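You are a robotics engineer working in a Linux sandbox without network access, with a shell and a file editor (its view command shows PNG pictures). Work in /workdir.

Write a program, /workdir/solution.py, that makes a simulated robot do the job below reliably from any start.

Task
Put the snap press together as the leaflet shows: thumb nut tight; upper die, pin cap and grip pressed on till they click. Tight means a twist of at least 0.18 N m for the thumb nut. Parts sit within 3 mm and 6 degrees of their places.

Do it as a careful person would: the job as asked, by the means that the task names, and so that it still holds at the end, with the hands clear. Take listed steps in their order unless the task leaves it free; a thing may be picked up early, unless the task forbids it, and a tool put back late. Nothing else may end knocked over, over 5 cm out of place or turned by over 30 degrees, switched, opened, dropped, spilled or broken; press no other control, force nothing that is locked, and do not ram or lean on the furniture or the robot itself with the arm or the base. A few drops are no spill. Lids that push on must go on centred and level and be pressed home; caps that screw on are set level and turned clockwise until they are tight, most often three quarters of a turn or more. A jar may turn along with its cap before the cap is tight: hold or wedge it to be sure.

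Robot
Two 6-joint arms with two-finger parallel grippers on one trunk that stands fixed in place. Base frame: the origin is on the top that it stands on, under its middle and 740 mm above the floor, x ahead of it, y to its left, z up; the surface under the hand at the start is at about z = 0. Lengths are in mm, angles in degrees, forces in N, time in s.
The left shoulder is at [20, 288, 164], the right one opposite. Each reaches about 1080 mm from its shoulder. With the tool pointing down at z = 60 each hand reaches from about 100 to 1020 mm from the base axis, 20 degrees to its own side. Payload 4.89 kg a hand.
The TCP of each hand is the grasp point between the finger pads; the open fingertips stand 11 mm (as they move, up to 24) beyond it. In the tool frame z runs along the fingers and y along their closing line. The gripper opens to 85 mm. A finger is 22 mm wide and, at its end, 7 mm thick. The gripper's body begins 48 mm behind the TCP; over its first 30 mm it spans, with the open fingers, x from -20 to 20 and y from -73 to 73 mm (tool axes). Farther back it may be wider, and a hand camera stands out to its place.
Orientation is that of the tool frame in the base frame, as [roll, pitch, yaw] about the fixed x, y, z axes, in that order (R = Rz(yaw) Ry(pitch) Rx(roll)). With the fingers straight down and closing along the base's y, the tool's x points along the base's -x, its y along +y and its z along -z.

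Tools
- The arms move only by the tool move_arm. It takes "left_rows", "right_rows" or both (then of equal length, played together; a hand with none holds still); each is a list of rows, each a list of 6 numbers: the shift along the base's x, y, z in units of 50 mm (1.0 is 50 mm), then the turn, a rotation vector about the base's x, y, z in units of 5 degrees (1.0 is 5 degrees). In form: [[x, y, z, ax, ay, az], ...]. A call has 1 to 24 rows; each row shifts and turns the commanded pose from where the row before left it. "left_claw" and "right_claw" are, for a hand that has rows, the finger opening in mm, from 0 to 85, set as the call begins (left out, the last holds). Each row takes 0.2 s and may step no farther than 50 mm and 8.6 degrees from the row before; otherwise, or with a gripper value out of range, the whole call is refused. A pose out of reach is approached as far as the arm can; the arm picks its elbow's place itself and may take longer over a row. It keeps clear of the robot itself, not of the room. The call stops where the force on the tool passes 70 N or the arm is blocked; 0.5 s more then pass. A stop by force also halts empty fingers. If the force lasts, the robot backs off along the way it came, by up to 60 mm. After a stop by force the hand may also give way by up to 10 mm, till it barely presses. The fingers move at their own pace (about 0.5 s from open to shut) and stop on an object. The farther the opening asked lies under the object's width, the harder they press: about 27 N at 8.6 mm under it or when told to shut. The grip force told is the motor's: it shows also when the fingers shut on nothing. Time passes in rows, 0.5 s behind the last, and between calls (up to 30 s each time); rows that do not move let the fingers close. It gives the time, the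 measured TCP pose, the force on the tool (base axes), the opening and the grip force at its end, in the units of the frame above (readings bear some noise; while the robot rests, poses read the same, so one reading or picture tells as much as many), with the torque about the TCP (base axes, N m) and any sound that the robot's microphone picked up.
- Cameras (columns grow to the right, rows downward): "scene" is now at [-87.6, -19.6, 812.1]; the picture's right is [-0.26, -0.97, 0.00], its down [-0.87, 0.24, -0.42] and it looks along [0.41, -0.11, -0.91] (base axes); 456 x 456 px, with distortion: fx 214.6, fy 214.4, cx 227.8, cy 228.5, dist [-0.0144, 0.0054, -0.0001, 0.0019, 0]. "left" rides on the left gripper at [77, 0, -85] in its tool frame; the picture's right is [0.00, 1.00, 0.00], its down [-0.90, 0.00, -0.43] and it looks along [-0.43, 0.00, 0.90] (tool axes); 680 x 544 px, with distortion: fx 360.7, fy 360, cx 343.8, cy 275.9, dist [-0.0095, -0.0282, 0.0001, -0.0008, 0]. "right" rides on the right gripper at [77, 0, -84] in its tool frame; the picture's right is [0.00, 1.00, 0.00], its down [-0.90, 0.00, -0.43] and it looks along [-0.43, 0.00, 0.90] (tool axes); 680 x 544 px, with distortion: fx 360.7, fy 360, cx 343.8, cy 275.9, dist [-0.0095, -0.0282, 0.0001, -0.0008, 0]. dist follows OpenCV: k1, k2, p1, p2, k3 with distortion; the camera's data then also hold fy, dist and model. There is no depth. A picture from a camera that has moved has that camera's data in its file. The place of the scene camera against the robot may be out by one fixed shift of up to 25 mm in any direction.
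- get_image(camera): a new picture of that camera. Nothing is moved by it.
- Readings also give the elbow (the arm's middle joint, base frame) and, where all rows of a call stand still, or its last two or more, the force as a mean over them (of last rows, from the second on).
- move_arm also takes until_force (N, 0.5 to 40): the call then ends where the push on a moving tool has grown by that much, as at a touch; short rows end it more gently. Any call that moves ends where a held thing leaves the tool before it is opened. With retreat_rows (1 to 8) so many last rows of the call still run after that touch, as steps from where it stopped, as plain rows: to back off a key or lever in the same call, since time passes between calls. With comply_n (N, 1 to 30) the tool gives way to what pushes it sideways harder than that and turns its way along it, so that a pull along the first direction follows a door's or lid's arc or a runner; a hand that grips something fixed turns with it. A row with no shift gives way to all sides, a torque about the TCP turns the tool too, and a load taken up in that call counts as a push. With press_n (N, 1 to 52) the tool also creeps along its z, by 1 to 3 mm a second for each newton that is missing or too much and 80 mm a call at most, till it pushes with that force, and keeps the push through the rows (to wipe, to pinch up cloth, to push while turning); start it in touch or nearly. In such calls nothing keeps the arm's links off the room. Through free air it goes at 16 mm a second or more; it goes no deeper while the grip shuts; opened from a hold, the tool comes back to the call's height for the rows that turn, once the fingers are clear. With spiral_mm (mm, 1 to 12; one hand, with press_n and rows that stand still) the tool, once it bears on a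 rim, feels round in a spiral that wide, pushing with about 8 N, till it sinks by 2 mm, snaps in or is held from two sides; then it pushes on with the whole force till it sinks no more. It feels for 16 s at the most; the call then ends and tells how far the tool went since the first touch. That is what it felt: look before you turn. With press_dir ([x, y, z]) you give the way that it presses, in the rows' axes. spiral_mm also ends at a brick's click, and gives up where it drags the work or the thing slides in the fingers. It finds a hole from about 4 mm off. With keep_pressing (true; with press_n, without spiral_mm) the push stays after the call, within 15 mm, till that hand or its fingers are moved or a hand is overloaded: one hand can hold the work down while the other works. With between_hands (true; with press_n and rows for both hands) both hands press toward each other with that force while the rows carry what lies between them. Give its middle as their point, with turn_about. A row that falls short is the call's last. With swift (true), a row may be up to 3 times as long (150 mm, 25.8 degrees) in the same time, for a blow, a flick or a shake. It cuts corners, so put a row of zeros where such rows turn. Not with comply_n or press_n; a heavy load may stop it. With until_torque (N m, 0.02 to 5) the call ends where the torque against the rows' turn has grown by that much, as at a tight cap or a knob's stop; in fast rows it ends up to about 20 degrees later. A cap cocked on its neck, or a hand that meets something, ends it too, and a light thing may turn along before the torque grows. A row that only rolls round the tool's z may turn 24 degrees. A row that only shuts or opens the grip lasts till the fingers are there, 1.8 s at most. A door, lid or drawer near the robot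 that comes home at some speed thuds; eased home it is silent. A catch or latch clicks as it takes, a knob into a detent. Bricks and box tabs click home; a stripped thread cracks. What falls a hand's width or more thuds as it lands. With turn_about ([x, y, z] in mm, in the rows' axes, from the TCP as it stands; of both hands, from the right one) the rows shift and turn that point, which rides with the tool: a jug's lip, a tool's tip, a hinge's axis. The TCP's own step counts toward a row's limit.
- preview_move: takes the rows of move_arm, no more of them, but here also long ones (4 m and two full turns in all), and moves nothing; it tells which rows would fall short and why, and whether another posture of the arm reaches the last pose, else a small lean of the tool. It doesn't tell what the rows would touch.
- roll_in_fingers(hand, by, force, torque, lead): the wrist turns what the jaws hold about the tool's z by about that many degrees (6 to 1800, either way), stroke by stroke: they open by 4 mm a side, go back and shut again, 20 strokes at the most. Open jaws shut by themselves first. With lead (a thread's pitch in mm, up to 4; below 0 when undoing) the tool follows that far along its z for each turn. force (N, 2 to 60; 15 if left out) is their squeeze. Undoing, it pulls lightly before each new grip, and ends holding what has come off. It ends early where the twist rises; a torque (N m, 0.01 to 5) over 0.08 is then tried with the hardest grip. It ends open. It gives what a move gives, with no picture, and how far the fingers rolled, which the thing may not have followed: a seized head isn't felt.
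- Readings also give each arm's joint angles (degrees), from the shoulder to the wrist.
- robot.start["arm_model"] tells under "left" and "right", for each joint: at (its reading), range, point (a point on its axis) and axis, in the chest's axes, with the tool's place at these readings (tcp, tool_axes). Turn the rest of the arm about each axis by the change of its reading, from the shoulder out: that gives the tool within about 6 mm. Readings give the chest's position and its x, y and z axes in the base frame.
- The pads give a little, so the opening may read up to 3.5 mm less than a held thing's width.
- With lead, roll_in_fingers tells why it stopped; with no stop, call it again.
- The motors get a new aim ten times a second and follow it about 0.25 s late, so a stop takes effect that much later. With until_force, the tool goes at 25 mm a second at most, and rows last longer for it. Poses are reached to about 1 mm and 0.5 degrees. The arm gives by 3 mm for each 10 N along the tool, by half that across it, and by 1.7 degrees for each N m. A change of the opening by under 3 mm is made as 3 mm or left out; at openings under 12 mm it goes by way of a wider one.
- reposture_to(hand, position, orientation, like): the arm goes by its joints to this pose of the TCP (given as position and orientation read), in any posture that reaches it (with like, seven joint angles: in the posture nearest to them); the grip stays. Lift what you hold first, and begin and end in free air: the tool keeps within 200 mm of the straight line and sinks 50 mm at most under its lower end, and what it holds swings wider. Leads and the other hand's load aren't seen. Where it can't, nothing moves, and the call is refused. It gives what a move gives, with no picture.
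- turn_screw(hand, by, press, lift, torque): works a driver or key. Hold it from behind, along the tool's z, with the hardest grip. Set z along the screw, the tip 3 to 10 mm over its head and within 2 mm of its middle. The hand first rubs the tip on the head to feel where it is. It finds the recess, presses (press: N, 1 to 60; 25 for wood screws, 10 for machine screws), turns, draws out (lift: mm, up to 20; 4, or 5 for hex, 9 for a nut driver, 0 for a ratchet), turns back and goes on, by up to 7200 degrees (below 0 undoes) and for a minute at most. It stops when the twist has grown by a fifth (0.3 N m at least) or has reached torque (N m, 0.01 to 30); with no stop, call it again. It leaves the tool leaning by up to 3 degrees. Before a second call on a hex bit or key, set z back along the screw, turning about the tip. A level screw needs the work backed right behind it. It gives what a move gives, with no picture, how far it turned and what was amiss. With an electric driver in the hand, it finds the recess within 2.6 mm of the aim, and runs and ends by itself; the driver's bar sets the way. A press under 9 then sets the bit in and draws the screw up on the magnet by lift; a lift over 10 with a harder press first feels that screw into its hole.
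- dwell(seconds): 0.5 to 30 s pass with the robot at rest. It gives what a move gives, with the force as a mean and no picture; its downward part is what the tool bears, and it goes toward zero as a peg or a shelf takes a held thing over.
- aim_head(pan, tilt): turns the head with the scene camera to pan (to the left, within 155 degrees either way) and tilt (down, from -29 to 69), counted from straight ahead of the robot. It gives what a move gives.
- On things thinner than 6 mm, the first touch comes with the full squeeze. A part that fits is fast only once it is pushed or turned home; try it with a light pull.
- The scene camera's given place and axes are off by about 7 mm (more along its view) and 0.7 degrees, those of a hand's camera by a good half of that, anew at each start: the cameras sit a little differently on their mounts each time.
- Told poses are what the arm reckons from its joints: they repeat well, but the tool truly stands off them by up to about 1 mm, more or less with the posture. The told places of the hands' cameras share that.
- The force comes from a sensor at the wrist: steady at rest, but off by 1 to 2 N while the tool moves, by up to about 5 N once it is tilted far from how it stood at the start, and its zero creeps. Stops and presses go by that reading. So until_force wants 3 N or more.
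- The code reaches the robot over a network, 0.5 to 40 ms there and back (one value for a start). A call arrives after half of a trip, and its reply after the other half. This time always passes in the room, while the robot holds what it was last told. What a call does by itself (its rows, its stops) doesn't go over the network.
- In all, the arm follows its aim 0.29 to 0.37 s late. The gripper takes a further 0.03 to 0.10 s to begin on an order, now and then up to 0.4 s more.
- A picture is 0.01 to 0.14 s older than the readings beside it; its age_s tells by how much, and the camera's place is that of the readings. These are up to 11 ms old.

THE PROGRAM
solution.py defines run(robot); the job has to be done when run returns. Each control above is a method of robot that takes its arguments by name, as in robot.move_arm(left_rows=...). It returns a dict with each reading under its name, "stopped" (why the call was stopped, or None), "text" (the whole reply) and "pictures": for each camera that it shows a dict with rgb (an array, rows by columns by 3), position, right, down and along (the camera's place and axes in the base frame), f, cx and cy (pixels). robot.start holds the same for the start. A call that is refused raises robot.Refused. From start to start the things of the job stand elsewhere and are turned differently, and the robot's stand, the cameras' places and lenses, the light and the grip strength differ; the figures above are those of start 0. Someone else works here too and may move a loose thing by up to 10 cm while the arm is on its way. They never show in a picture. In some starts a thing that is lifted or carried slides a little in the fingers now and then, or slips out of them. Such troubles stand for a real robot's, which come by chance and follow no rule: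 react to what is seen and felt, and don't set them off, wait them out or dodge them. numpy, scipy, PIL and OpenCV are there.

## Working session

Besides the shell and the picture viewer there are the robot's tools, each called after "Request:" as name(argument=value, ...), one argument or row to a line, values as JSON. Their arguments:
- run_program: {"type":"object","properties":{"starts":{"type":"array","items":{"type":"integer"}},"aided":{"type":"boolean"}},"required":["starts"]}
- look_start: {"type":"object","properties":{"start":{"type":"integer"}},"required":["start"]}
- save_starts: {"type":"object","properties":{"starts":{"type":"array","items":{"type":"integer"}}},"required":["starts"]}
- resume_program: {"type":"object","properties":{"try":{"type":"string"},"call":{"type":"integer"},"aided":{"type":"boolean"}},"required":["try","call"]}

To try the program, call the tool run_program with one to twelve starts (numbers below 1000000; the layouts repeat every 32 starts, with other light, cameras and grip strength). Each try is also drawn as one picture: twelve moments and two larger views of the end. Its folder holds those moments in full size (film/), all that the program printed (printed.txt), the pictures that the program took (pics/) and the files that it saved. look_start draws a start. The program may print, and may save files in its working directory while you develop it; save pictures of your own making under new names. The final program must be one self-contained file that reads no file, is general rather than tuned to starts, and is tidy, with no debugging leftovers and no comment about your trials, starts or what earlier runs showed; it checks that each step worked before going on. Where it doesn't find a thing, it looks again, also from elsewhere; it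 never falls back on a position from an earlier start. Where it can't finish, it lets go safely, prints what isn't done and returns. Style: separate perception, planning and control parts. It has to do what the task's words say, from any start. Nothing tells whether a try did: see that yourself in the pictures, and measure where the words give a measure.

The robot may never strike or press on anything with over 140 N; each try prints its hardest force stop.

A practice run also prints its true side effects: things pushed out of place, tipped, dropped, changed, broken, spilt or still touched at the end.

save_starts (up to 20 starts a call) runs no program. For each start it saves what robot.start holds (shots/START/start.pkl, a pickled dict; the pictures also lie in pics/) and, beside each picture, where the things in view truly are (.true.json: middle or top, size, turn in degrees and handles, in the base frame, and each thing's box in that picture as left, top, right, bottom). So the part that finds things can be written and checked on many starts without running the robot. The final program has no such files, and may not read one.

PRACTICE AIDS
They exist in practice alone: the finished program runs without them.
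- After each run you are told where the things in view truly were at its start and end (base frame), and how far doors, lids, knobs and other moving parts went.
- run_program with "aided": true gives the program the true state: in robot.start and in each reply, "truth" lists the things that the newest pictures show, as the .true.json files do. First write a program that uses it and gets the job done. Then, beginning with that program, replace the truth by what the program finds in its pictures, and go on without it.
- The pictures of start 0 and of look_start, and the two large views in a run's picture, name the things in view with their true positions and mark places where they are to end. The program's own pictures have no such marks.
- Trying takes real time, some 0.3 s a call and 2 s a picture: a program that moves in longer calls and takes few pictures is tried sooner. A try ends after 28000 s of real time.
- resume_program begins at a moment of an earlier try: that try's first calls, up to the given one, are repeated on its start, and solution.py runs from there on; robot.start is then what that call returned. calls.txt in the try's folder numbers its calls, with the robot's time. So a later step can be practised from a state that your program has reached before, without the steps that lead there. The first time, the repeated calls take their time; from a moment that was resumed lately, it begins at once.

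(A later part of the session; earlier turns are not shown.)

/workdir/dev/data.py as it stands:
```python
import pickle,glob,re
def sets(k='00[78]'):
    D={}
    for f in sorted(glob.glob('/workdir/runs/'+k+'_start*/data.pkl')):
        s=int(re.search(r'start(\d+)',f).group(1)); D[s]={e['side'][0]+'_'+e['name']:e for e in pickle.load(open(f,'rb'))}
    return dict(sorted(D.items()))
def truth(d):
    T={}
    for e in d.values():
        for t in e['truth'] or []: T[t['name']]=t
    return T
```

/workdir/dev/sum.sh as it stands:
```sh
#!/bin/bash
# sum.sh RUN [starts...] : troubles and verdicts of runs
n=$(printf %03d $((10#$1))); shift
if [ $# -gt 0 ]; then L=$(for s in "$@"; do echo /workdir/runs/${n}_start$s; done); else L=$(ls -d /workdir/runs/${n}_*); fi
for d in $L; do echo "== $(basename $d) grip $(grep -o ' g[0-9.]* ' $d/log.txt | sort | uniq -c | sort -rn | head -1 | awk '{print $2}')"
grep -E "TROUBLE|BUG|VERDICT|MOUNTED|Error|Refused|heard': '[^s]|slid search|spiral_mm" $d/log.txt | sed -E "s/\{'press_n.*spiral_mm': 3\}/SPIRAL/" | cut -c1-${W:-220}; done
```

```bash
cd /workdir; W=330 dev/sum.sh 40 64 67 70 75 87 92
```

```text
== 040_start64 grip g37.1
#47 t94 TROUBLE edge guide : there is no way to take the edge guide @ ['step', 'mount', 'fetch', 'next_move'] l:[499.2 312.5 400.1] h27 t0 camdn o85.3 F[ 0.  -0.6 -0.4] r:[ 259.  -276.8   94.5] h-60 t40 camup o85.3 F[ 1.   2.6 -2.6]
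#109 t271    [move_arm] SPIRAL r:p[ 371.5 -128.6   61.8] F[0.2 0.2 0.5] T[0.07 0.   0.03] o4.0 g33.3 stop=stopped in row 2 (right hand): it sank and bears again, or is held from two sides; the commanded pose is now the measured one {'the right tool went since the first touch': [0.1, 0.9, -9.2]}
#152 t343   slid search 2s [-1.57  0.14  2.56 -0.02 -0.46  0.01]
#175 t379 TROUBLE thumb nut : the thumb nut doesn't sit at its place @ ['step', 'mount', '_in', 'inspect'] l:[ 272.2 -118.4  130. ] h-0 t15 camdn o85.3 F[ 0.2  0.3 -0.9] r:[ 348.6 -169.2  139.6] h150 t55 camdn o85.3 F[-1.4 -1.  -0.1]
#190 t411 TROUBLE thumb nut : the right arm finds no free way @ ['step', 'mount', 'fetch', 'pick', 'travel', 'travel'] l:[499.4 308.9 400.4] h-45 t0 camdn o85.3 F[ 0.9 -0.4 -0.6] r:[ 352.2 -172.3  141.9] h150 t55 camdn o85.3 F[-1.4 -0.6 -0.7]
#203 t438 TROUBLE thumb nut : there is no way to take the thumb nut @ ['step', 'mount', 'fetch', 'next_move', 'next_move'] l:[280.4 -60.4 298.4] h-45 t20 camdn o85.3 F[ 0.8  0.1 -0.2] r:[ 344.9 -198.1   64.5] h150 t40 camup o85.3 F[-1.1 -1.1 -0.2]
#259 t584 TROUBLE thumb nut : there is no way to take the thumb nut @ ['step', 'mount', 'fetch', 'next_move', 'next_move'] l:[ 259.8 -110.7  299. ] h0 t20 camdn o85.3 F[ 0.3  0.2 -0.9] r:[ 268.7 -201.   157.5] h75 t25 camdn o85.3 F[ 0.8 -0.6  1.3]
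#273 t636 TROUBLE thumb nut : there is no way to take the thumb nut @ ['step', 'mount', 'fetch', 'next_move', 'next_move'] l:[ 259.2 -110.1  298.8] h-0 t20 camdn o85.3 F[ 0.2  0.4 -0.2] r:[ 266.8 -202.7  158.2] h76 t25 camdn o85.3 F[ 0.9 -0.9  1.2]
#311 t740   slid search 2s [-1.28 -0.03  1.13  0.02 -1.03 -0.  ]
#314 t751    [move_arm] SPIRAL r:p[ 254.1 -111.6   75. ] F[0.4 0.8 0.2] T[-0.11  0.06 -0.01] o27.9 g36.9 stop=stopped in row 2 (right hand): it sank and bears again, or is held from two sides; the commanded pose is now the measured one {'the right tool went since the first touch': [-0.4, 2.3, -5.0]}
#466 t1032 TROUBLE lower die : the left arm finds no free way @ ['step', 'mount', 'fetch', 'pick', 'travel', 'travel'] l:[419.7  62.8 113.7] h-44 t10 camdn o85.3 F[ 0.8 -0.9 -0.5] r:[ 500.2 -552.6  400.3] h90 t0 camup o35.7 F[0.1 0.  0. ]
#531 t1146 TROUBLE guide bushing : the right arm stopped in row 12 (right hand): the force on the tool passed its limit at 74 N (the readings are from after the stop) (hand on the other arm); the commanded pose is now the measured one @ ['step', 'mount', 'line_up', 'measure', 'look_at', 'look_from', 'follow', 'play', 'drive'] l:
#531 t1146 MOUNTED 3
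#532 t1146 VERDICT press [329.0, -121.0, 98.0] -89.0 {'guide': 1.3, 'b nut': 0.4, 'r die': 243.3, 'shing': 31.0, 'pring': 242.0, 'ram': 339.2, 'lever': 282.3, 't pin': 288.3, 'n cap': 380.4, ' grip': 327.0}
== 040_start67 grip g0.1
#141 t298 TROUBLE edge guide : there is no way to take the edge guide @ ['step', 'mount', 'fetch', 'next_move'] l:[344.3 552.4 129.2] h-76 t10 camdn o85.3 F[ 0.4  1.1 -0.5] r:[361.7   2.8 251.6] h140 t20 camdn o85.3 F[ 0.6 -0.4  0.1]
#151 t347 TROUBLE edge guide : the right arm stopped in row 9 (right hand): the arm was blocked (forearm on something outside); the commanded pose is now the measured one @ ['step', 'mount', 'fetch', 'locate', 'by_score', 'finds', 'close_ups', 'look_at', 'look_from', 'follow', 'play', 'drive'] l:[347.9 108.9 299. ] h-105 t20 cam
#157 t354 TROUBLE edge guide : the right arm stopped in row 2 (right hand): the arm was blocked (forearm on something outside); the commanded pose is now the measured one @ ['step', 'mount', 'fetch', 'locate', 'by_score', 'finds', 'close_ups', 'look_at', 'look_from', 'follow', 'play', 'drive'] l:[347.9 109.9 298.9] h-105 t20 cam
#302 t665    [move_arm] SPIRAL r:p[357.3  20.2  61. ] F[11.8  5.5  4.3] T[ 0.12 -0.09 -0.17] o4.1 g22.7 stop= {'the right tool went since the first touch': [-1.6, -2.1, -0.3], 'hardest press of base, trunk or arm so far': '74 N', 'stops so far': 2}
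#480 t1026 TROUBLE lower die : the lower die can't be lined up as it is held @ ['step', 'mount', 'line_up'] l:[336.7 -16.4  84.3] h110 t60 camup o18.9 F[-0.9 -1.6 -2.8] r:[ 499.3 -398.7  399.1] h135 t0 camup o85.3 F[-1.3 -0.1 -0.4]
#486 t1050 TROUBLE lower die : there is no room to lay the lower die down @ ['step', 'mount', 'fetch', 'lay_down'] l:[336.9 -79.4 114.6] h110 t60 camup o18.9 F[-1.2  0.2 -2.8] r:[430.1  97.7 274.8] h-150 t35 camup o85.3 F[1.2 0.4 0.3]
#491 t1055 TROUBLE lower die : there is no room to lay the lower die down @ ['step', 'mount', 'fetch', 'lay_down'] l:[336.8 -79.3 114.6] h110 t60 camup o18.9 F[-1.5  0.1 -3. ] r:[431.  101.1 275.2] h-150 t35 camup o85.3 F[ 0.2 -0.5  0.1]
#493 t1058 TROUBLE : there is no room to lay the lower die down @ ['review', 'empty_hands', 'lay_down'] l:[336.9 -79.3 114.6] h110 t60 camup o18.9 F[-1.4 -0.2 -2.6] r:[431.  101.1 275.2] h-150 t35 camup o85.3 F[ 0.4 -0.5  0.1]
#498 t1062 TROUBLE lower die : there is no room to lay the lower die down @ ['step', 'mount', 'fetch', 'lay_down'] l:[336.9 -79.3 114.6] h110 t60 camup o18.9 F[-1.5 -0.2 -3. ] r:[431.  101.1 275.2] h-151 t35 camup o85.3 F[ 0.6 -0.2 -0.2]
#498 t1062 MOUNTED 2
#499 t1062 VERDICT press [329.0, 30.0, 98.0] -90.0 {'guide': 1.4, 'b nut': 0.3, 'r die': 250.1, 'shing': 393.6, 'pring': 238.6, 'ram': 338.4, 'lever': 292.6, 't pin': 290.8, 'n cap': 355.1, ' grip': 338.3}
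== 040_start70 grip g28.3
#130 t245 TROUBLE thumb nut : the left arm finds no free way @ ['step', 'tighten', 'travel', 'park', 'travel'] l:[249.5 -74.2  69.9] h80 t48 camup o36.0 F[-1.2  0.8 -2.3] r:[383.3 -14.7 173.3] h-180 t45 camup o85.0 F[ 1.3 -1.2  0.3]
#146 t282 TROUBLE thumb nut : the right arm finds no free way @ ['step', 'tighten', 'travel', 'travel'] l:[500.4 409.  399.5] h-90 t0 camup o85.0 F[-0.1  0.   0.2] r:[387.2 -15.5 182.7] h-180 t45 camup o85.0 F[ 0.3 -0.4 -0.4]
#162 t323 TROUBLE thumb nut : the right arm finds no free way @ ['step', 'tighten', 'travel', 'travel'] l:[499.9 409.5 400. ] h-135 t0 camup o85.0 F[-1.  -0.4 -0.7] r:[387.2 -15.5 182.7] h-180 t45 camup o85.0 F[ 0.3 -0.4 -0.4]
#262 t545 TROUBLE thumb nut : the thumb nut has been moved @ ['step', 'mount', 'fetch', 'pick'] l:[400.7 429.   44.8] h170 t60 camup o39.5 F[ 0.2  0.1 -1. ] r:[ 500.2 -449.7  399.3] h45 t0 camdn o85.0 F[0.2 0.3 0.2]
#401 t771 TROUBLE thumb nut : the thumb nut has been moved @ ['step', 'mount', 'fetch', 'pick'] l:[475.7 373.7  78.9] h-141 t33 camdn o38.8 F[ 0.8 -0.3 -0.4] r:[ 322.2 -399.6  105.7] h135 t25 camdn o85.0 F[ 0.5 -0.3  1. ]
#488 t912 TROUBLE thumb nut : there is no way to take the thumb nut @ ['step', 'mount', 'fetch', 'next_move', 'next_move'] l:[476.5 236.4 137.9] h-44 t10 camdn o84.7 F[ 0.  -0.6  0. ] r:[ 499.9 -450.3  400.1] h124 t0 camup o85.0 F[-0.4  0.1 -0.2]
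#561 t1080 TROUBLE thumb nut : the thumb nut has been moved @ ['step', 'mount', 'fetch', 'pick'] l:[424.6 372.4  53.1] h-2 t23 camup o38.8 F[-0.3 -0.5 -0.4] r:[361.2 -46.9 251.3] h139 t20 camdn o85.0 F[ 0.2 -0.2  0.2]
#593 t1139 TROUBLE thumb nut : the thumb nut has been moved @ ['step', 'mount', 'fetch', 'pick'] l:[351.4 434.1  55.4] h118 t2 camdn o39.2 F[-0.5 -0.2 -1.1] r:[361.2 -46.9 251.3] h139 t20 camdn o85.0 F[0.3 0.1 0.2]
#593 t1139 MOUNTED 1
#594 t1139 VERDICT press [330.0, -20.0, 98.0] -90.0 {'guide': 0.0, 'b nut': 5.7, 'r die': 250.3, 'shing': 405.1, 'pring': 281.2, 'ram': 338.2, 'lever': 281.0, 't pin': 285.3, 'n cap': 436.0, ' grip': 340.6}
== 040_start75 grip 
#62 t146 TROUBLE edge guide : the edge guide didn't come with the fingers @ ['step', 'mount', 'fetch', 'pick'] l:[500.3 359.6 399.5] h-90 t0 camup o85.2 F[ 0.5 -0.3  0.1] r:[ 377.3 -290.2   83.7] h-167 t1 camdn o36.0 F[-0.2 -0.1 -1. ]
#73 t158 TROUBLE edge guide : there is no way to take the edge guide @ ['step', 'mount', 'fetch', 'next_move'] l:[311.9  10.  299.1] h-75 t20 camdn o85.2 F[-1.  -0.9  0. ] r:[ 375.  -457.6   92.4] h90 t40 camup o85.2 F[ 0.2 -0.1 -0.2]
#84 t197 TROUBLE edge guide : there is no way to take the edge guide @ ['step', 'mount', 'fetch', 'next_move', 'next_move'] l:[311.9  10.  299.1] h-75 t20 camdn o85.2 F[-0.9 -1.  -0.4] r:[ 365.5 -335.9  139.4] h-76 t25 camdn o85.2 F[-0.6 -0.2 -1.1]
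#249 t612 TROUBLE edge guide : the edge guide didn't come with the fingers @ ['step', 'mount', 'fetch', 'pick'] l:[482.7 231.3  71. ] h142 t16 camdn o12.0 F[0.6 0.  0. ] r:[ 365.  -275.6   76.9] h-120 t55 camup o85.2 F[-1.9 -0.6 -1.2]
#388 t925 TROUBLE edge guide : the edge guide didn't come with the fingers @ ['step', 'mount', 'fetch', 'pick'] l:[479.9 230.7  72.7] h133 t14 camup o12.0 F[ 0.   1.1 -0.4] r:[362.9 -94.5 251.3] h141 t20 camdn o85.2 F[-1.3 -0.5 -2.4]
#425 t1020 TROUBLE edge guide : the edge guide has been moved @ ['step', 'mount', 'fetch', 'pick'] l:[469.2 206.5  31.6] h99 t29 camdn o14.4 F[1.5 0.7 0.8] r:[362.9 -94.5 251.3] h141 t20 camdn o85.2 F[-1.4 -0.2 -1.9]
#482 t1142 TROUBLE edge guide : the edge guide has been moved @ ['step', 'mount', 'fetch', 'pick'] l:[502.1 299.9  69.1] h-108 t21 camup o15.6 F[-1.6 -1.5  0.8] r:[362.5 -96.2 252.2] h140 t20 camdn o85.2 F[-1.6 -0.6 -1.1]
#521 t1221 TROUBLE edge guide : the edge guide didn't come with the fingers @ ['step', 'mount', 'fetch', 'pick'] l:[527.  315.8  64.3] h-77 t20 camdn o12.0 F[-0.5 -1.7 -0.2] r:[362.5 -96.2 252.2] h140 t20 camdn o85.2 F[-1.1 -0.7 -1.1]
#521 t1221 MOUNTED 0
#522 t1221 VERDICT press [330.0, -70.0, 98.0] -90.0 {'guide': 306.7, 'b nut': 238.4, 'r die': 250.3, 'shing': 404.5, 'pring': 235.9, 'ram': 338.2, 'lever': 287.7, 't pin': 291.0, 'n cap': 390.5, ' grip': 211.7}
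== 040_start87 grip g41.6
#71 t152   slid search 3s [ 1.58  0.42 -0.98 -0.71  0.25 -0.94]
#111 t225   slid search 3s [ 0.97 -0.    0.29  0.04  0.08  0.02]
#428 t849 TROUBLE upper die : there is no way to take the upper die @ ['step', 'mount', 'fetch', 'next_move'] l:[269.6 229.7 102.5] h30 t25 camdn o85.1 F[ 1.  -0.9 -1.5] r:[414.6 -28.1 219.5] h165 t60 camup o85.1 F[ 0.1 -0.8  0.3]
#440 t888 TROUBLE upper die : there is no way to take the upper die @ ['step', 'mount', 'fetch', 'next_move'] l:[270.2 229.6 101.1] h30 t25 camdn o85.1 F[ 0.9 -1.1 -1.2] r:[414.5 -28.1 219.5] h165 t60 camup o85.1 F[-0.2 -0.6  0.5]
#452 t931 TROUBLE upper die : there is no way to take the upper die @ ['step', 'mount', 'fetch', 'next_move', 'next_move'] l:[269.8 228.6 100.9] h30 t25 camdn o85.1 F[ 1.3 -0.9 -1.1] r:[414.5 -28.1 219.5] h165 t60 camup o85.1 F[-0.2 -1.   0.5]
#603 t1245   slid search 2s [-0.54  0.06  6.68 -0.26 -1.74  0.01]
#614 t1261   slid search 2s [ 0.17  0.06  0.43 -0.04 -0.12 -0.23]
#630 t1288 TROUBLE press lever : the press lever doesn't go in @ ['step', 'mount', 'insert_lever'] l:[328.6 100.1 222.7] h-90 t60 camup o85.1 F[-0.2 -3.3  1.2] r:[329.1   8.2 234.9] h-75 t2 camup o14.1 F[-0.1  0.4 -2.7]
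#659 t1328 TROUBLE press lever : the press lever doesn't go in @ ['step', 'mount', 'insert_lever'] l:[330.  101.3 222.6] h-90 t60 camup o85.1 F[-0.7 -3.5  0.9] r:[328.9   8.2 235. ] h-79 t2 camup o14.1 F[-0.3  0.7 -2.9]
#685 t1385 TROUBLE press lever : the right arm finds no free way @ ['step', 'mount', 'fetch', 'pick', 'travel', 'park', 'travel'] l:[369.8 245.5 137.2] h165 t40 camup o85.1 F[-0.4 -0.1 -1. ] r:[263.7 273.   79.9] h22 t2 camup o22.4 F[0.  0.3 0.2]
#687 t1388 TROUBLE : the right arm finds no free way @ ['review', 'look_round', 'sweep', 'park', 'travel'] l:[369.8 245.5 137.3] h165 t40 camup o85.1 F[-0.6  0.  -1.2] r:[263.7 272.9  79.7] h22 t2 camup o22.4 F[0.  0.2 0.2]
#699 t1404 TROUBLE press lever : the right arm finds no free way @ ['step', 'mount', 'fetch', 'pick', 'travel', 'park', 'travel'] l:[371.8 245.7 136.3] h165 t40 camup o85.1 F[-0.7  0.1 -1.6] r:[263.7 272.9  79.8] h22 t2 camup o22.4 F[-0.1  0.2  0. ]
#699 t1404 MOUNTED 7
#700 t1404 VERDICT press [329.0, 30.0, 98.0] -90.0 {'guide': 0.0, 'b nut': 0.3, 'r die': 1.4, 'shing': 1.1, 'pring': 1.0, 'ram': 1.4, 'lever': 331.2, 't pin': 288.3, 'n cap': 361.7, ' grip': 288.3}
== 040_start92 grip g24.6
#69 t144   slid search 9s [ 9.57 -0.62  4.79  2.56 36.14 -2.08]
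#69 t144 TROUBLE edge guide : the edge guide can't be lined up as it is held @ ['step', 'mount', 'line_up'] l:[261.1  -0.6 155.8] h-15 t45 camdn o85.2 F[ 1.8  0.  -0.2] r:[400.8 -15.8  70.5] h-178 t20 camdn o31.9 F[ 0.3 -6.9  0.1]
#78 t169 TROUBLE edge guide : there is no room to lay the edge guide down @ ['step', 'mount', 'fetch', 'lay_down'] l:[280.   41.6 298.8] h-46 t20 camdn o85.2 F[ 0.7  0.1 -1. ] r:[419.8 -14.4 144.1] h179 t19 camdn o30.0 F[-0.1 -1.3 -1.5]
#84 t178 TROUBLE edge guide : there is no room to lay the edge guide down @ ['step', 'mount', 'fetch', 'lay_down'] l:[281.3  41.7 298.8] h-45 t20 camdn o85.2 F[ 0.8  0.1 -0.8] r:[489.3 -15.8 193.6] h179 t19 camdn o30.0 F[-1.2 -0.6 -0.2]
#86 t181 TROUBLE : there is no room to lay the edge guide down @ ['review', 'empty_hands', 'lay_down'] l:[281.3  41.7 298.8] h-45 t20 camdn o85.2 F[ 0.9  0.1 -1. ] r:[489.3 -15.8 193.6] h179 t19 camdn o30.0 F[-1.1 -0.8 -0.4]
#91 t186 TROUBLE edge guide : there is no room to lay the edge guide down @ ['step', 'mount', 'fetch', 'lay_down'] l:[281.2  41.8 298.8] h-45 t20 camdn o85.2 F[ 0.8  0.  -1. ] r:[489.3 -15.8 193.6] h179 t19 camdn o30.0 F[-1.2 -0.4 -0.4]
#96 t191 TROUBLE edge guide : there is no room to lay the edge guide down @ ['step', 'mount', 'fetch', 'lay_down'] l:[280.1  41.8 298.7] h-45 t20 camdn o85.2 F[ 0.8 -0.1 -0.7] r:[489.3 -15.8 193.6] h179 t19 camdn o30.0 F[-1.2 -0.6 -0.2]
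#101 t196 TROUBLE edge guide : there is no room to lay the edge guide down @ ['step', 'mount', 'fetch', 'lay_down'] l:[281.2  41.9 299.8] h-45 t20 camdn o85.2 F[ 0.8 -0.2 -0.3] r:[489.3 -15.8 193.6] h179 t19 camdn o30.0 F[-1.1 -0.9 -0.4]
#103 t198 TROUBLE : there is no room to lay the edge guide down @ ['review', 'empty_hands', 'lay_down'] l:[281.2  41.9 299.8] h-45 t20 camdn o85.2 F[ 0.7  0.  -0.3] r:[489.3 -15.8 193.6] h179 t19 camdn o30.0 F[-1.1 -0.9 -0.4]
#103 t198 MOUNTED 0
#104 t198 VERDICT press [330.0, -20.0, 98.0] -90.0 {'guide': 140.0, 'b nut': 335.6, 'r die': 250.1, 'shing': 283.1, 'pring': 252.4, 'ram': 346.6, 'lever': 281.0, 't pin': 285.3, 'n cap': 392.6, ' grip': 371.2}
```

```bash
cd /workdir; W=300 dev/sum.sh 40 68 76 82 85 94 95
```

```text
== 040_start68 grip g37.7
#255 t535   slid search 2s [ 0.43 -0.01 -0.09  0.    0.86  0.  ]
#333 t666   slid search 2s [-0.88  0.04  1.21  0.03  1.09 -0.  ]
#438 t859   slid search 2s [ 1.26 -0.07 -0.35  0.03 -2.32  0.03]
#539 t1039   slid search 2s [-0.3   0.43  1.53 -0.29 -0.19 -0.48]
#662 t1258 TROUBLE lever grip : the lever grip doesn't sit at its place @ ['step', 'mount', '_in', 'inspect'] l:[334.7 128.  171.3] h-100 t97 camup o0.0 F[ 0.   0.3 -2.9] r:[349.6 -39.6 235.1] h-114 t50 camup o31.2 F[ 0.1 -1.6 -1.1]
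#678 t1286 MOUNTED 11
#679 t1286 VERDICT press [329.0, 30.0, 98.0] -90.0 {'guide': 0.0, 'b nut': 0.3, 'r die': 1.0, 'shing': 0.4, 'pring': 0.0, 'ram': 1.0, 'lever': 1.5, 't pin': 0.5, 'n cap': 0.5, ' grip': 1.0}
== 040_start76 grip g22.1
#47 t121 TROUBLE edge guide : the right arm finds no free way @ ['step', 'mount', 'fetch', 'pick', 'travel', 'travel'] l:[499.5 459.4 399.3] h90 t0 camdn o85.1 F[-0.1  0.3  0.3] r:[ 207.  -163.7   70.6] h-15 t55 camup o85.1 F[ 1.3  0.7 -1.6]
#290 t643 TROUBLE thumb nut : the thumb nut doesn't get tight @ ['step', 'tighten'] l:[255.1  25.2  63.8] h63 t35 camdn o36.0 F[-0.3 -0.2 -1. ] r:[ 500.  -401.1  400.5] h26 t0 camdn o85.1 F[ 0.1 -0.4 -0.2]
#324 t696 TROUBLE thumb nut : the thumb nut didn't come with the fingers @ ['step', 'mount', 'fetch', 'pick'] l:[249.   24.  121.2] h41 t10 camdn o36.4 F[-0.2  0.2 -0.4] r:[ 500.  -401.   400.5] h26 t0 camdn o85.1 F[ 0.1  0.3 -0.7]
#476 t942   slid search 2s [ 0.03 -0.18 -0.64 -0.08 -0.03 -0.  ]
#628 t1204   slid search 4s [-0.52 -0.54 10.28 -1.27 -2.79  0.06]
#639 t1222   slid search 2s [-0.8  -0.3   2.42 -0.16  2.68 -0.01]
#678 t1282   slid search 2s [-1.57 -0.08  1.14  0.01 -1.58  0.03]
#682 t1296    [move_arm] SPIRAL r:p[285.7  50.3 183.8] F[-0.2 -1.9 -0.9] T[ 0.27 -0.09  0.34] o18.7 g21.7 stop=stopped in row 2 (right hand): it sank and bears again, or is held from two sides; the commanded pose is now the measured one {'the right tool went since the first touch': [32.3, 0.0, 0.1]}
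#783 t1516    [move_arm] SPIRAL r:p[ 336.6 -131.2  248.8] F[ 0.4 -6.   2.3] T[-0.29  0.05  0.06] o23.9 g22.4 stop= {'the right tool went since the first touch': [-0.2, 2.4, -0.4]}
#785 t1531    [move_arm] SPIRAL r:p[ 339.4 -112.3  241.5] F[ 0.8 -0.8  0.1] T[-0.1   0.13  0.  ] o23.9 g22.1 stop=stopped in row 2 (right hand): it sank and bears again, or is held from two sides; the commanded pose is now the measured one {'the right tool went since the first touch': [2.7, 18.5, -7
#787 t1540    [move_arm] SPIRAL r:p[339.5 -85.7 225.7] F[ 0.4 -3.7  0. ] T[-0.1   0.08 -0.02] o23.9 g21.8 stop=stopped in row 2 (right hand): it sank and bears again, or is held from two sides; the commanded pose is now the measured one {'the right tool went since the first touch': [0.1, 24.8, -14.8
#805 t1565 MOUNTED 11
#806 t1565 VERDICT press [329.0, 30.0, 98.0] -90.0 {'guide': 1.0, 'b nut': 1.0, 'r die': 1.0, 'shing': 1.1, 'pring': 1.0, 'ram': 1.4, 'lever': 2.1, 't pin': 0.5, 'n cap': 0.5, ' grip': 5.1}
== 040_start82 grip g22.8
#70 t158   slid search 3s [0.89 0.29 0.08 0.42 0.21 0.12]
#116 t258    [move_arm] SPIRAL l:p[257.7  32.2  70.9] F[2.8 0.2 0.7] T[-0.01  0.3   0.1 ] o26.6 g22.9 stop=stopped in row 2 (left hand): it sank and bears again, or is held from two sides; the commanded pose is now the measured one {'the left tool went since the first touch': [-0.2, 0.0, -0.2]}
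#491 t926   slid search 2s [-1.27 -0.17 -0.45 -0.05  1.01  0.22]
#589 t1087 TROUBLE press lever : the press lever doesn't go in @ ['step', 'mount', 'insert_lever'] l:[328.8  65.7 279.3] h-89 t60 camdn o85.1 F[-0.9 -2.  -1.8] r:[326.4   6.7 227.9] h-45 t1 camup o14.1 F[ 0.7  0.6 -3.4]
#647 t1186   slid search 2s [ 0.39 -0.26 -0.86  0.01  0.05  0.02]
#736 t1344   slid search 3s [-2.07  0.08  1.88  0.1  -1.09  0.33]
#744 t1379    [move_arm] SPIRAL r:p[ 331.4 -142.   248.8] F[ 1.3 -6.3  1.8] T[-0.23  0.23 -0.01] o24.4 g22.6 stop= {'the right tool went since the first touch': [2.4, 0.6, 0.4]}
#745 t1380 TROUBLE lever grip : the lever grip doesn't go in @ ['step', 'mount', 'press_home', 'insert'] l:[331.2 100.1 176.2] h-102 t98 camup o0.0 F[-1.2 -0.8 -1.8] r:[ 330.5 -145.4  250.2] h-149 t11 camup o24.4 F[ 1.6  0.5 -0.8]
#764 t1408   slid search 2s [ 0.34 -0.28 -0.13  0.23  0.33  0.45]
#790 t1456 MOUNTED 11
#791 t1456 VERDICT press [329.0, 29.0, 98.0] -90.0 {'guide': 1.0, 'b nut': 0.3, 'r die': 1.0, 'shing': 1.1, 'pring': 0.0, 'ram': 1.0, 'lever': 2.5, 't pin': 1.1, 'n cap': 1.1, ' grip': 4.0}
== 040_start85 grip g21.8
#303 t556   slid search 2s [ 0.25  0.05 -0.63 -0.06  0.36 -0.06]
#368 t672 TROUBLE return spring : the return spring has been moved @ ['step', 'mount', 'fetch', 'pick'] l:[425.2 223.2  31.4] h44 t9 camdn o31.7 F[ 0.4  0.3 -0.2] r:[ 389.2 -216.   164.7] h135 t60 camup o85.1 F[ 1.4 -0.7 -0.6]
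#388 t717 TROUBLE return spring : the return spring has been moved @ ['step', 'mount', 'fetch', 'pick'] l:[425.6 223.2  30.8] h41 t8 camdn o31.4 F[ 0.2  0.  -0.4] r:[ 389.2 -215.9  164.7] h135 t60 camup o85.1 F[ 1.3 -0.8 -0.8]
#534 t990   slid search 2s [-0.09 -0.19 -0.98  0.09  0.1   0.07]
#623 t1123   slid search 2s [-1.03 -0.2  -1.2   0.01  0.17  0.05]
#744 t1348 MOUNTED 11
#745 t1348 VERDICT press [328.0, -121.0, 98.0] -90.0 {'guide': 1.0, 'b nut': 1.0, 'r die': 0.0, 'shing': 0.4, 'pring': 1.0, 'ram': 1.0, 'lever': 2.1, 't pin': 0.5, 'n cap': 0.5, ' grip': 4.1}
== 040_start94 grip g0.1
#73 t152   slid search 3s [ 0.42  0.93  0.36 -0.48  2.94  0.07]
#336 t661   slid search 2s [-0.53 -0.14 -2.24  0.15  1.22 -0.  ]
#405 t778    [move_arm] {} l:p[267.8 215.8 161.4] F[-0.8  1.4 -1.1] T[-0.08 -0.14 -0.17] o0.0 g19.9 stop=stopped in row 14 (left hand): the held thing left the tool; the commanded pose is now the measured one {'heard': 'thud'}
#405 t778 TROUBLE upper die : the part has slipped out of the fingers @ ['step', 'mount', 'fetch', 'lay_down', 'travel', 'follow', 'play', 'drive'] l:[267.8 215.8 161.4] h62 t45 camdn o0.0 F[-0.8  1.4 -1.1] r:[411.6 -29.2 221.3] h165 t60 camup o85.2 F[-1.  -1.1  1.1]
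#448 t851   slid search 2s [ 1.42  0.16 -0.68 -0.04  0.75 -0.11]
#540 t1004   slid search 2s [-2.53 -0.57  1.29  0.8   0.39  0.75]
#560 t1045 TROUBLE pin cap : the pin cap has been moved @ ['step', 'mount', 'fetch', 'pick'] l:[338.7   4.1 223.3] h136 t45 camup o85.2 F[ 0.9  1.  -1.2] r:[ 314.5 -283.    63. ] h-170 t40 camup o31.2 F[-0.5 -0.5  1.3]
#639 t1183 TROUBLE lever grip : the right hand touched something on its way @ ['step', 'mount', 'fetch', 'pick', 'creep'] l:[373.  142.5 183.2] h-105 t65 camup o85.2 F[ 1.7 -0.8 -0.6] r:[ 258.9 -352.6   38.5] h129 t24 camdn o33.6 F[-0.7 -0.3  3.4]
#646 t1193 TROUBLE lever grip : the right arm stopped in row 3 (right hand): the arm was blocked (arm near the robot's body); the commanded pose is now the measured one @ ['step', 'mount', 'fetch', 'locate', 'by_score', 'finds', 'close_ups', 'look_at', 'look_from', 'follow', 'play', 'drive'] l:[463.
#652 t1199 TROUBLE lever grip : the right arm stopped in row 1 (right hand): the arm was blocked (arm near the robot's body); the commanded pose is now the measured one @ ['step', 'mount', 'fetch', 'locate', 'by_score', 'finds', 'close_ups', 'look_at', 'look_from', 'follow', 'play', 'drive'] l:[466.
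#752 t1387 MOUNTED 11
#753 t1387 VERDICT press [329.0, 30.0, 98.0] -90.0 {'guide': 0.0, 'b nut': 0.3, 'r die': 1.0, 'shing': 1.1, 'pring': 1.0, 'ram': 1.0, 'lever': 1.1, 't pin': 0.5, 'n cap': 0.5, ' grip': 2.0}
== 040_start95 grip g23.9
#70 t148   slid search 2s [-1.09 -0.25  1.02  0.15 -0.21 -0.11]
#287 t581 TROUBLE guide bushing : the guide bushing didn't come with the fingers @ ['step', 'mount', 'fetch', 'pick'] l:[259.6 330.3  90.2] h21 t0 camdn o38.8 F[ 0.1  0.3 -0.2] r:[278.7 -21.1 128.2] h15 t59 camdn o85.2 F[-2.2  2.4 -0.7]
#362 t710   slid search 2s [-0.37  0.13  0.62 -0.01  0.48  0.  ]
#693 t1287 MOUNTED 11
#694 t1287 VERDICT press [329.0, 30.0, 98.0] -90.0 {'guide': 0.0, 'b nut': 0.3, 'r die': 1.4, 'shing': 0.4, 'pring': 0.0, 'ram': 1.0, 'lever': 1.5, 't pin': 0.5, 'n cap': 0.5, ' grip': 0.0}
```

```bash
cd /workdir; cat dev/lib.py; cat /tmp/t35.py; sed -n '/DONE edge guide/,/#262/p' runs/040_start70/log.txt | cut -c1-260 | head -70
```

```text
import glob,sys,time,pickle,re,os
sys.path.insert(0,'/workdir/dev')
_src=''.join(open(f).read() for f in sorted(glob.glob('/workdir/src/[a-z]_*.py')))
open('/tmp/all.py','w').write(_src)
exec(compile(_src,'/tmp/all.py','exec'))
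from data import *
from PIL import Image
np.set_printoptions(precision=2,suppress=True,linewidth=160)
ALL={**MODELS,'press':PRESS,'press board':PRESS_BOARD,'small board':SMALL_BOARD,'lever board':LEVER_BOARD,'leaflet':LEAFLET}
def mkviews(d):
    cams={'left':Camera(),'right':Camera()}; V={}
    for n,e in d.items():
        v=View(e['picture'],cams[e['side']],[Thing('hand',hand_model(round(e['opening']),False),e['pose'])],Thing('pads',pad_model(e['opening']),e['pose'])); v.tool=e['pose']; v.name=n; v.opening=e['opening']; V[n]=v
    return cams,V
def rundir(k): return glob.glob(f'/workdir/runs/{k}*')[0]
class Run:
    """shots of a dev run: view(n) and things(n)"""
    def __init__(s,k):
        s.dir=rundir(k); s.shots={e['n']:e for e in pickle.load(open(s.dir+'/shots.pkl','rb'))}
        s.cams={}
        for e in s.shots.values():
            c=s.cams.setdefault(e['side'],Camera()); c.pose=e['cam']; c.cast=e['cast']
        import json
        s.files={}; fs=sorted(glob.glob(s.dir+'/pics/*.png'),key=lambda f:int(os.path.basename(f).split('_')[0]))
        pos={f:np.array(json.load(open(f[:-4]+'.json'))['position']) for f in fs}; last=-1
        for n,e in sorted(s.shots.items()):
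            for k in range(last+1,len(fs)):
                if e['side'] in os.path.basename(fs[k]) and np.abs(pos[fs[k]]-e['picture']['position']).max()<.06 and not os.path.basename(fs[k]).startswith('000'): s.files[n]=fs[k]; last=k; break
    def view(s,n):
        e=s.shots[n]; pic=dict(e['picture'],rgb=np.array(Image.open(s.files[n]).convert('RGB')))
        p,o=e['hands'][e['side']]
        v=View(pic,s.cams[e['side']],[Thing(d,hand_model(round(q[1]),d!=e['side']),q[0]) for d,q in e['hands'].items()],Thing('pads',pad_model(o),p)); v.n=n; v.side=e['side']; v.tool=p; return v
    def things(s,n): return {k:Thing(k,ALL[k],p) for k,p in s.shots[n]['things'].items()}
    def truth(s,n): return {t['name']:t for t in s.shots[n]['truth'] or []}
def six(p): return np.r_[p[:3,3],rotation_vector(p)]
def tile(v,things,others=None,size=300,pad=10,label='',focus=None):
    others=others or Solids(); P=[]
    for t in things: P.append(v.outline(t,Solids.union([others]+[o.solids for o in things if o is not t]))[1])
    uv=np.vstack(P); f=v.project(carry(focus.pose,np.vstack(focus.model.hulls))) if focus else uv
    if not len(f): return np.zeros((size,size,3),np.uint8)
    c=(f.min(0)+f.max(0))/2; S=size/((f.max(0)-f.min(0)).max()+2*pad)
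    M=np.array([[S,0,size/2-S*c[0]],[0,S,size/2-S*c[1]]])
    im=cv2.warpAffine((255*np.clip(v.image,0,1)**.75).astype(np.uint8),M,(size,size),flags=cv2.INTER_CUBIC)
    for q in uv:
        x,y=np.round(M[:,:2]@q+M[:,2]).astype(int)
        if 0<x<size and 0<y<size: im[y-1:y+1,x-1:x+1]=(255,0,255)
    cv2.putText(im,label,(3,14),0,.45,(0,255,255)); return im
def sheet(ims,out,cols):
    ims=list(ims)
    while len(ims)%cols: ims.append(np.zeros_like(ims[0]))
    Image.fromarray(np.vstack([np.hstack(ims[i:i+cols]) for i in range(0,len(ims),cols)])).save(out)
def dsc(P): return f'h{math.degrees(math.atan2(P[1,2],P[0,2])):.0f} t{angle_between(P[:3,2],-UP):.0f} cam{"up" if P[2,0]>=0 else "dn"}'
class FakeHand:
    def __init__(s,side,pose,opening): s.side,s.pose,s.opening,s.load,s.held=side,pose,opening,None,SAME
    def carrying(s,p): return p@inverse(s.held)
def shop_of(path,openings=(85,85)):
    st=pickle.load(open(path,'rb')); s=Workshop.__new__(Workshop)
    s.things={n:Thing(n,ALL[n],p) for n,p in st['things'].items()}; s.clutter=Solids(st['clutter']); vars(s).update(st['shop'])
    s.hands={}
    for (d,q),o in zip(st['hands'].items(),openings):
        h=s.hands[d]=FakeHand(d,q['aim'],o); h.held=q['held']; h.load=s.things.get(q['load'])
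        if h.load: h.handle=PARTS[h.load.name].handles[q.get('handle') or 0]; h.opening=h.handle.width
    s.mounted=[n for n in s.mounted if n in PARTS]
    j=Assembly(s); vars(j).update(st['job']); return j,s
def tune(build,params,name,pose,V,known,free=(2,2,0,0,0,0),steps=(.6,.3,.15),rounds=2):
    """coordinate search of model dims on mean fit residual"""
    def score(p):
        t=Thing(name,build(*p),pose)
        for v in V: v.pose=SAME; v.refresh()
        seen=sightings(t,V,known); fit(seen,[(t,free)]+[(v,(.3,.3,.3,.05,.05,.05)) for v in V],(3,2,2))
        tot=n=0
        for v,_,o in seen:
            _,px,nr=v.outline(t,o)
            if len(px)>3:
                off,q=v.match(t,px,nr,2.5); tot+=(q*np.exp(-(off/.7)**2)).sum(); n+=len(px)
        return tot/n,t
    p=list(params); best,t=score(p)
    for st in steps:
        for k in list(range(len(p)))*rounds:
            for sg in(1,-1):
                q=list(p); q[k]+=sg*st; s,u=score(q)
                if s>best: best,p,t=s,q,u; break
    print(name,np.round(p,2),round(best,3),six(t.pose)); return t
exec(open('/workdir/dev/lib.py').read())
def plan(job,shop,name):
    t=time.time(); th=shop.things[name]; pl=job.place_of(name)
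    try:
        side,h,g,goal=job.next_move(th,pl); tip=carry(inverse(h.frame)@g,(0,0,24))
        print(f'{name} {th.centre} ax{th.pose[:3,2]}: {side} w{h.width} to {"seat" if goal is pl else goal.host.name+str(goal.pose[:3,3])} tip r{np.hypot(*tip[:2]):.1f} h{tip[2]:.1f} pick {dsc(th.pose@g)} set {dsc(goal.pose@g)} {time.time()-t:.0f}s',flush=True)
    except Trouble as e: print(name,e,f'{time.time()-t:.0f}s',flush=True)
if __name__=='__main__':
  for f,n in(('038_start0/state47','edge guide'),('038_start4/state46','edge guide'),('038_start1/state40','edge guide'),('038_start7/state275','guide bushing'),('038_start6/state96','thumb nut'),('038_start6/state446','upper die')):
    plan(*shop_of(f'/workdir/runs/{f}.pkl'),n)
#79 t154 DONE edge guide
#79 t154 == state edge guide done
#85 t164   search 0.52 thumb nut c[228.12 269.62  12.54] ax[-0.92  0.08  0.39] err[ 0.12 -0.38  0.54] tilt 45 2s
#91 t172   search 0.69 thumb nut c[228.74 269.19  11.22] ax[-0.7   0.01  0.71] err[ 0.74 -0.81 -0.78] tilt 45 2s
#91 t172   plan left w28 to seat tip r6.6 h10.0 pick h101 t16 camup 15s
#95 t194   follow 0.67 d[0.23 0.05 0.57] thumb nut c[228.98 269.24  11.79] ax[-0.71  0.01  0.71] err[ 0.98 -0.76 -0.21] tilt 45
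#101 t201   follow 0.65 d[-0.06  0.47  0.22] thumb nut c[228.92 269.7   12.01] ax[-0.71  0.    0.71] err[ 0.92 -0.3   0.01] tilt 45
#107 t209   picked thumb nut opening 26.9 cpu 0s
#107 t209 == state picked thumb nut
#119 t231   press [0.55, 0.63, 0.63] [329.83 -21.83  -0.47  -0.02  -0.02  -0.17] [330.0, -20.0, 98.0]
#119 t231   gauge 0.66 h80 t49 camup views 3 d[-1.   -0.07 -0.79] r[0.03 1.81 0.04] slack [0. 0. 0.] [-1.2  0.9 -0.3] [-1.13  0.97 -0.19] thumb nut c[258.44 -16.51  62.23] ax[-0.   -0.02  1.  ] err[-0.56 -1.51 -0.77] tilt 1 | host [0. 0. 0.]
#123 t238    [move_arm] {'until_force': 6} l:p[257.7 -26.9  66.5] F[-0.8  0.3 -0.4] T[ 0.07 -0.09 -0.1 ] o26.9 g28.3 stop=stopped in row 7 (left hand): ASKED 
#123 t238   slide left -0.10 F[-0.8  0.3 -0.4] off [-0.37 -0.22 -0.1   0.08  0.13 -0.1 ]
#129 t244   inspect [0.71, 0.58] off [ 0.08 -0.42  0.37] thumb nut c[259.9  -17.02  47.86] ax[-0.  0.  1.] err[-0.1  -2.02 -0.14] tilt 0
#130 t245 TROUBLE thumb nut : the left arm finds no free way @ ['step', 'tighten', 'travel', 'park', 'travel'] l:[249.5 -74.2  69.9] h80 t48 camup o36.0 F[-1.2  0.8 -2.3] r:[383.3 -14.7 173.3] h-180 t45 camup o85.0 F[ 1.3 -1.2  0.3]
#130 t245 == state trouble
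#135 t256   press [0.61] [330.3  -20.25   0.11  -0.02   0.01  -0.16] [330.0, -20.0, 98.0]
#143 t269   search 0.61 thumb nut c[260.03 -14.84  47.73] ax[-0.  0.  1.] err[ 0.03  0.16 -0.27] tilt 0 2s
#146 t282 TROUBLE thumb nut : the right arm finds no free way @ ['step', 'tighten', 'travel', 'travel'] l:[500.4 409.  399.5] h-90 t0 camup o85.0 F[-0.1  0.   0.2] r:[387.2 -15.5 182.7] h-180 t45 camup o85.0 F[ 0.3 -0.4 -0.4]
#146 t282 == state trouble
#151 t296   press [0.61] [330.3  -20.87   0.06  -0.02   0.01  -0.05] [330.0, -20.0, 98.0]
#159 t312   search 0.65 thumb nut c[259.16 -15.42  49.4 ] ax[-0. -0.  1.] err[-0.84 -0.42  1.4 ] tilt 0 1s
#162 t323 TROUBLE thumb nut : the right arm finds no free way @ ['step', 'tighten', 'travel', 'travel'] l:[499.9 409.5 400. ] h-135 t0 camup o85.0 F[-1.  -0.4 -0.7] r:[387.2 -15.5 182.7] h-180 t45 camup o85.0 F[ 0.3 -0.4 -0.4]
#162 t323 == state trouble
#196 t373   press [0.67, 0.55, 0.71, 0.62, 0.56, 0.71] [330.27 -20.38   0.39  -0.02  -0.01   0.05] [330.0, -20.0, 98.0]
#196 t373   search 0.75 leaflet c[ 572.38 -273.93  131.41] ax[0. 0. 1.] err[-21.62   1.07  -1.59] tilt 0 2s
#196 t373   search 0.72 small board c[330.27 224.95  14.85] ax[0. 0. 1.] err[ 0.27 -0.05 -0.15] tilt 0 4s
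#196 t373   search 0.65 lever board c[ 339.66 -295.64   14.85] ax[-0. -0.  1.] err[-0.34 -0.64 -0.15] tilt 0 8s
#196 t373   search 0.56 lever grip c[ 316.28 -421.12   17.49] ax[-0.09 -0.99 -0.13] err[-0.72 -0.12  1.49] tilt 98 13s
#196 t373   search 0.66 guide bushing c[339.1  337.15  17.77] ax[-0. -0.  1.] err[ 0.1   0.15 -1.23] tilt 0 7s
#196 t373   search 0.38 thumb nut c[341.83 427.79  13.83] ax[ 0. -0.  1.] err[ 81.83 442.79 -34.17] tilt 0 5s
#196 t373   search 0.55 pin cap c[ 258.31 -382.64   14.96] ax[-0. -0.  1.] err[-0.69 -0.64 -0.04] tilt 0 4s
#196 t373   search 0.60 return spring c[453.55 156.78  10.19] ax[-0.99 -0.07  0.07] err[-0.45 -0.22  0.19] tilt 90 3s
#203 t412   inspect [0.0, 0.66, 0.51] off [-0.61  0.47  2.14] edge guide c[325.37 -14.98  34.53] ax[0.03 0.01 1.  ] err[ 0.37  0.02 -6.47] tilt 0
#208 t418   press [0.7] [330.23 -20.2    0.09  -0.03   0.     0.06] [330.0, -20.0, 98.0]
#216 t432   search 0.34 thumb nut c[348.14 448.91  22.49] ax[ 0.06  1.   -0.05] err[ 88.14 463.91 -25.51] tilt 0 3s
#222 t441   search 0.40 thumb nut c[348.17 448.98  25.16] ax[ 0.08  1.   -0.02] err[ 88.17 463.98 -22.84] tilt 0 2s
#222 t441   search 0.37 thumb nut c[432.51 298.91  49.67] ax[-0.92  0.32  0.23] err[172.51 313.91   1.67] tilt 0 6s
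#229 t457   search 0.28 thumb nut c[436.   280.82  61.55] ax[ 0.99 -0.1  -0.1 ] err[176.   295.82  13.55] tilt 0 2s
#245 t481   search 0.38 thumb nut c[335.64 423.06  24.7 ] ax[ 0. -0.  1.] err[ 75.64 438.06 -23.3 ] tilt 0 8s
#251 t500   search 0.37 thumb nut c[346.43 437.34  11.53] ax[ 0.  0. -1.] err[ 86.43 452.34 -36.47] tilt 0 3s
#258 t512   search 0.43 thumb nut c[351.43 436.91  10.69] ax[ 0.  0. -1.] err[ 91.43 451.91 -37.31] tilt 0 2s
#258 t512   plan left w28 to small board[254.96 279.36  23.6 ] tip r5.3 h5.9 pick h170 t60 camup 29s
#262 t545   follow 0.20 d[ 1.1  -1.12 -0.1 ] thumb nut c[352.52 435.79  10.59] ax[ 0. -0. -1.] err[ 92.52 450.79 -37.41] tilt 0
```

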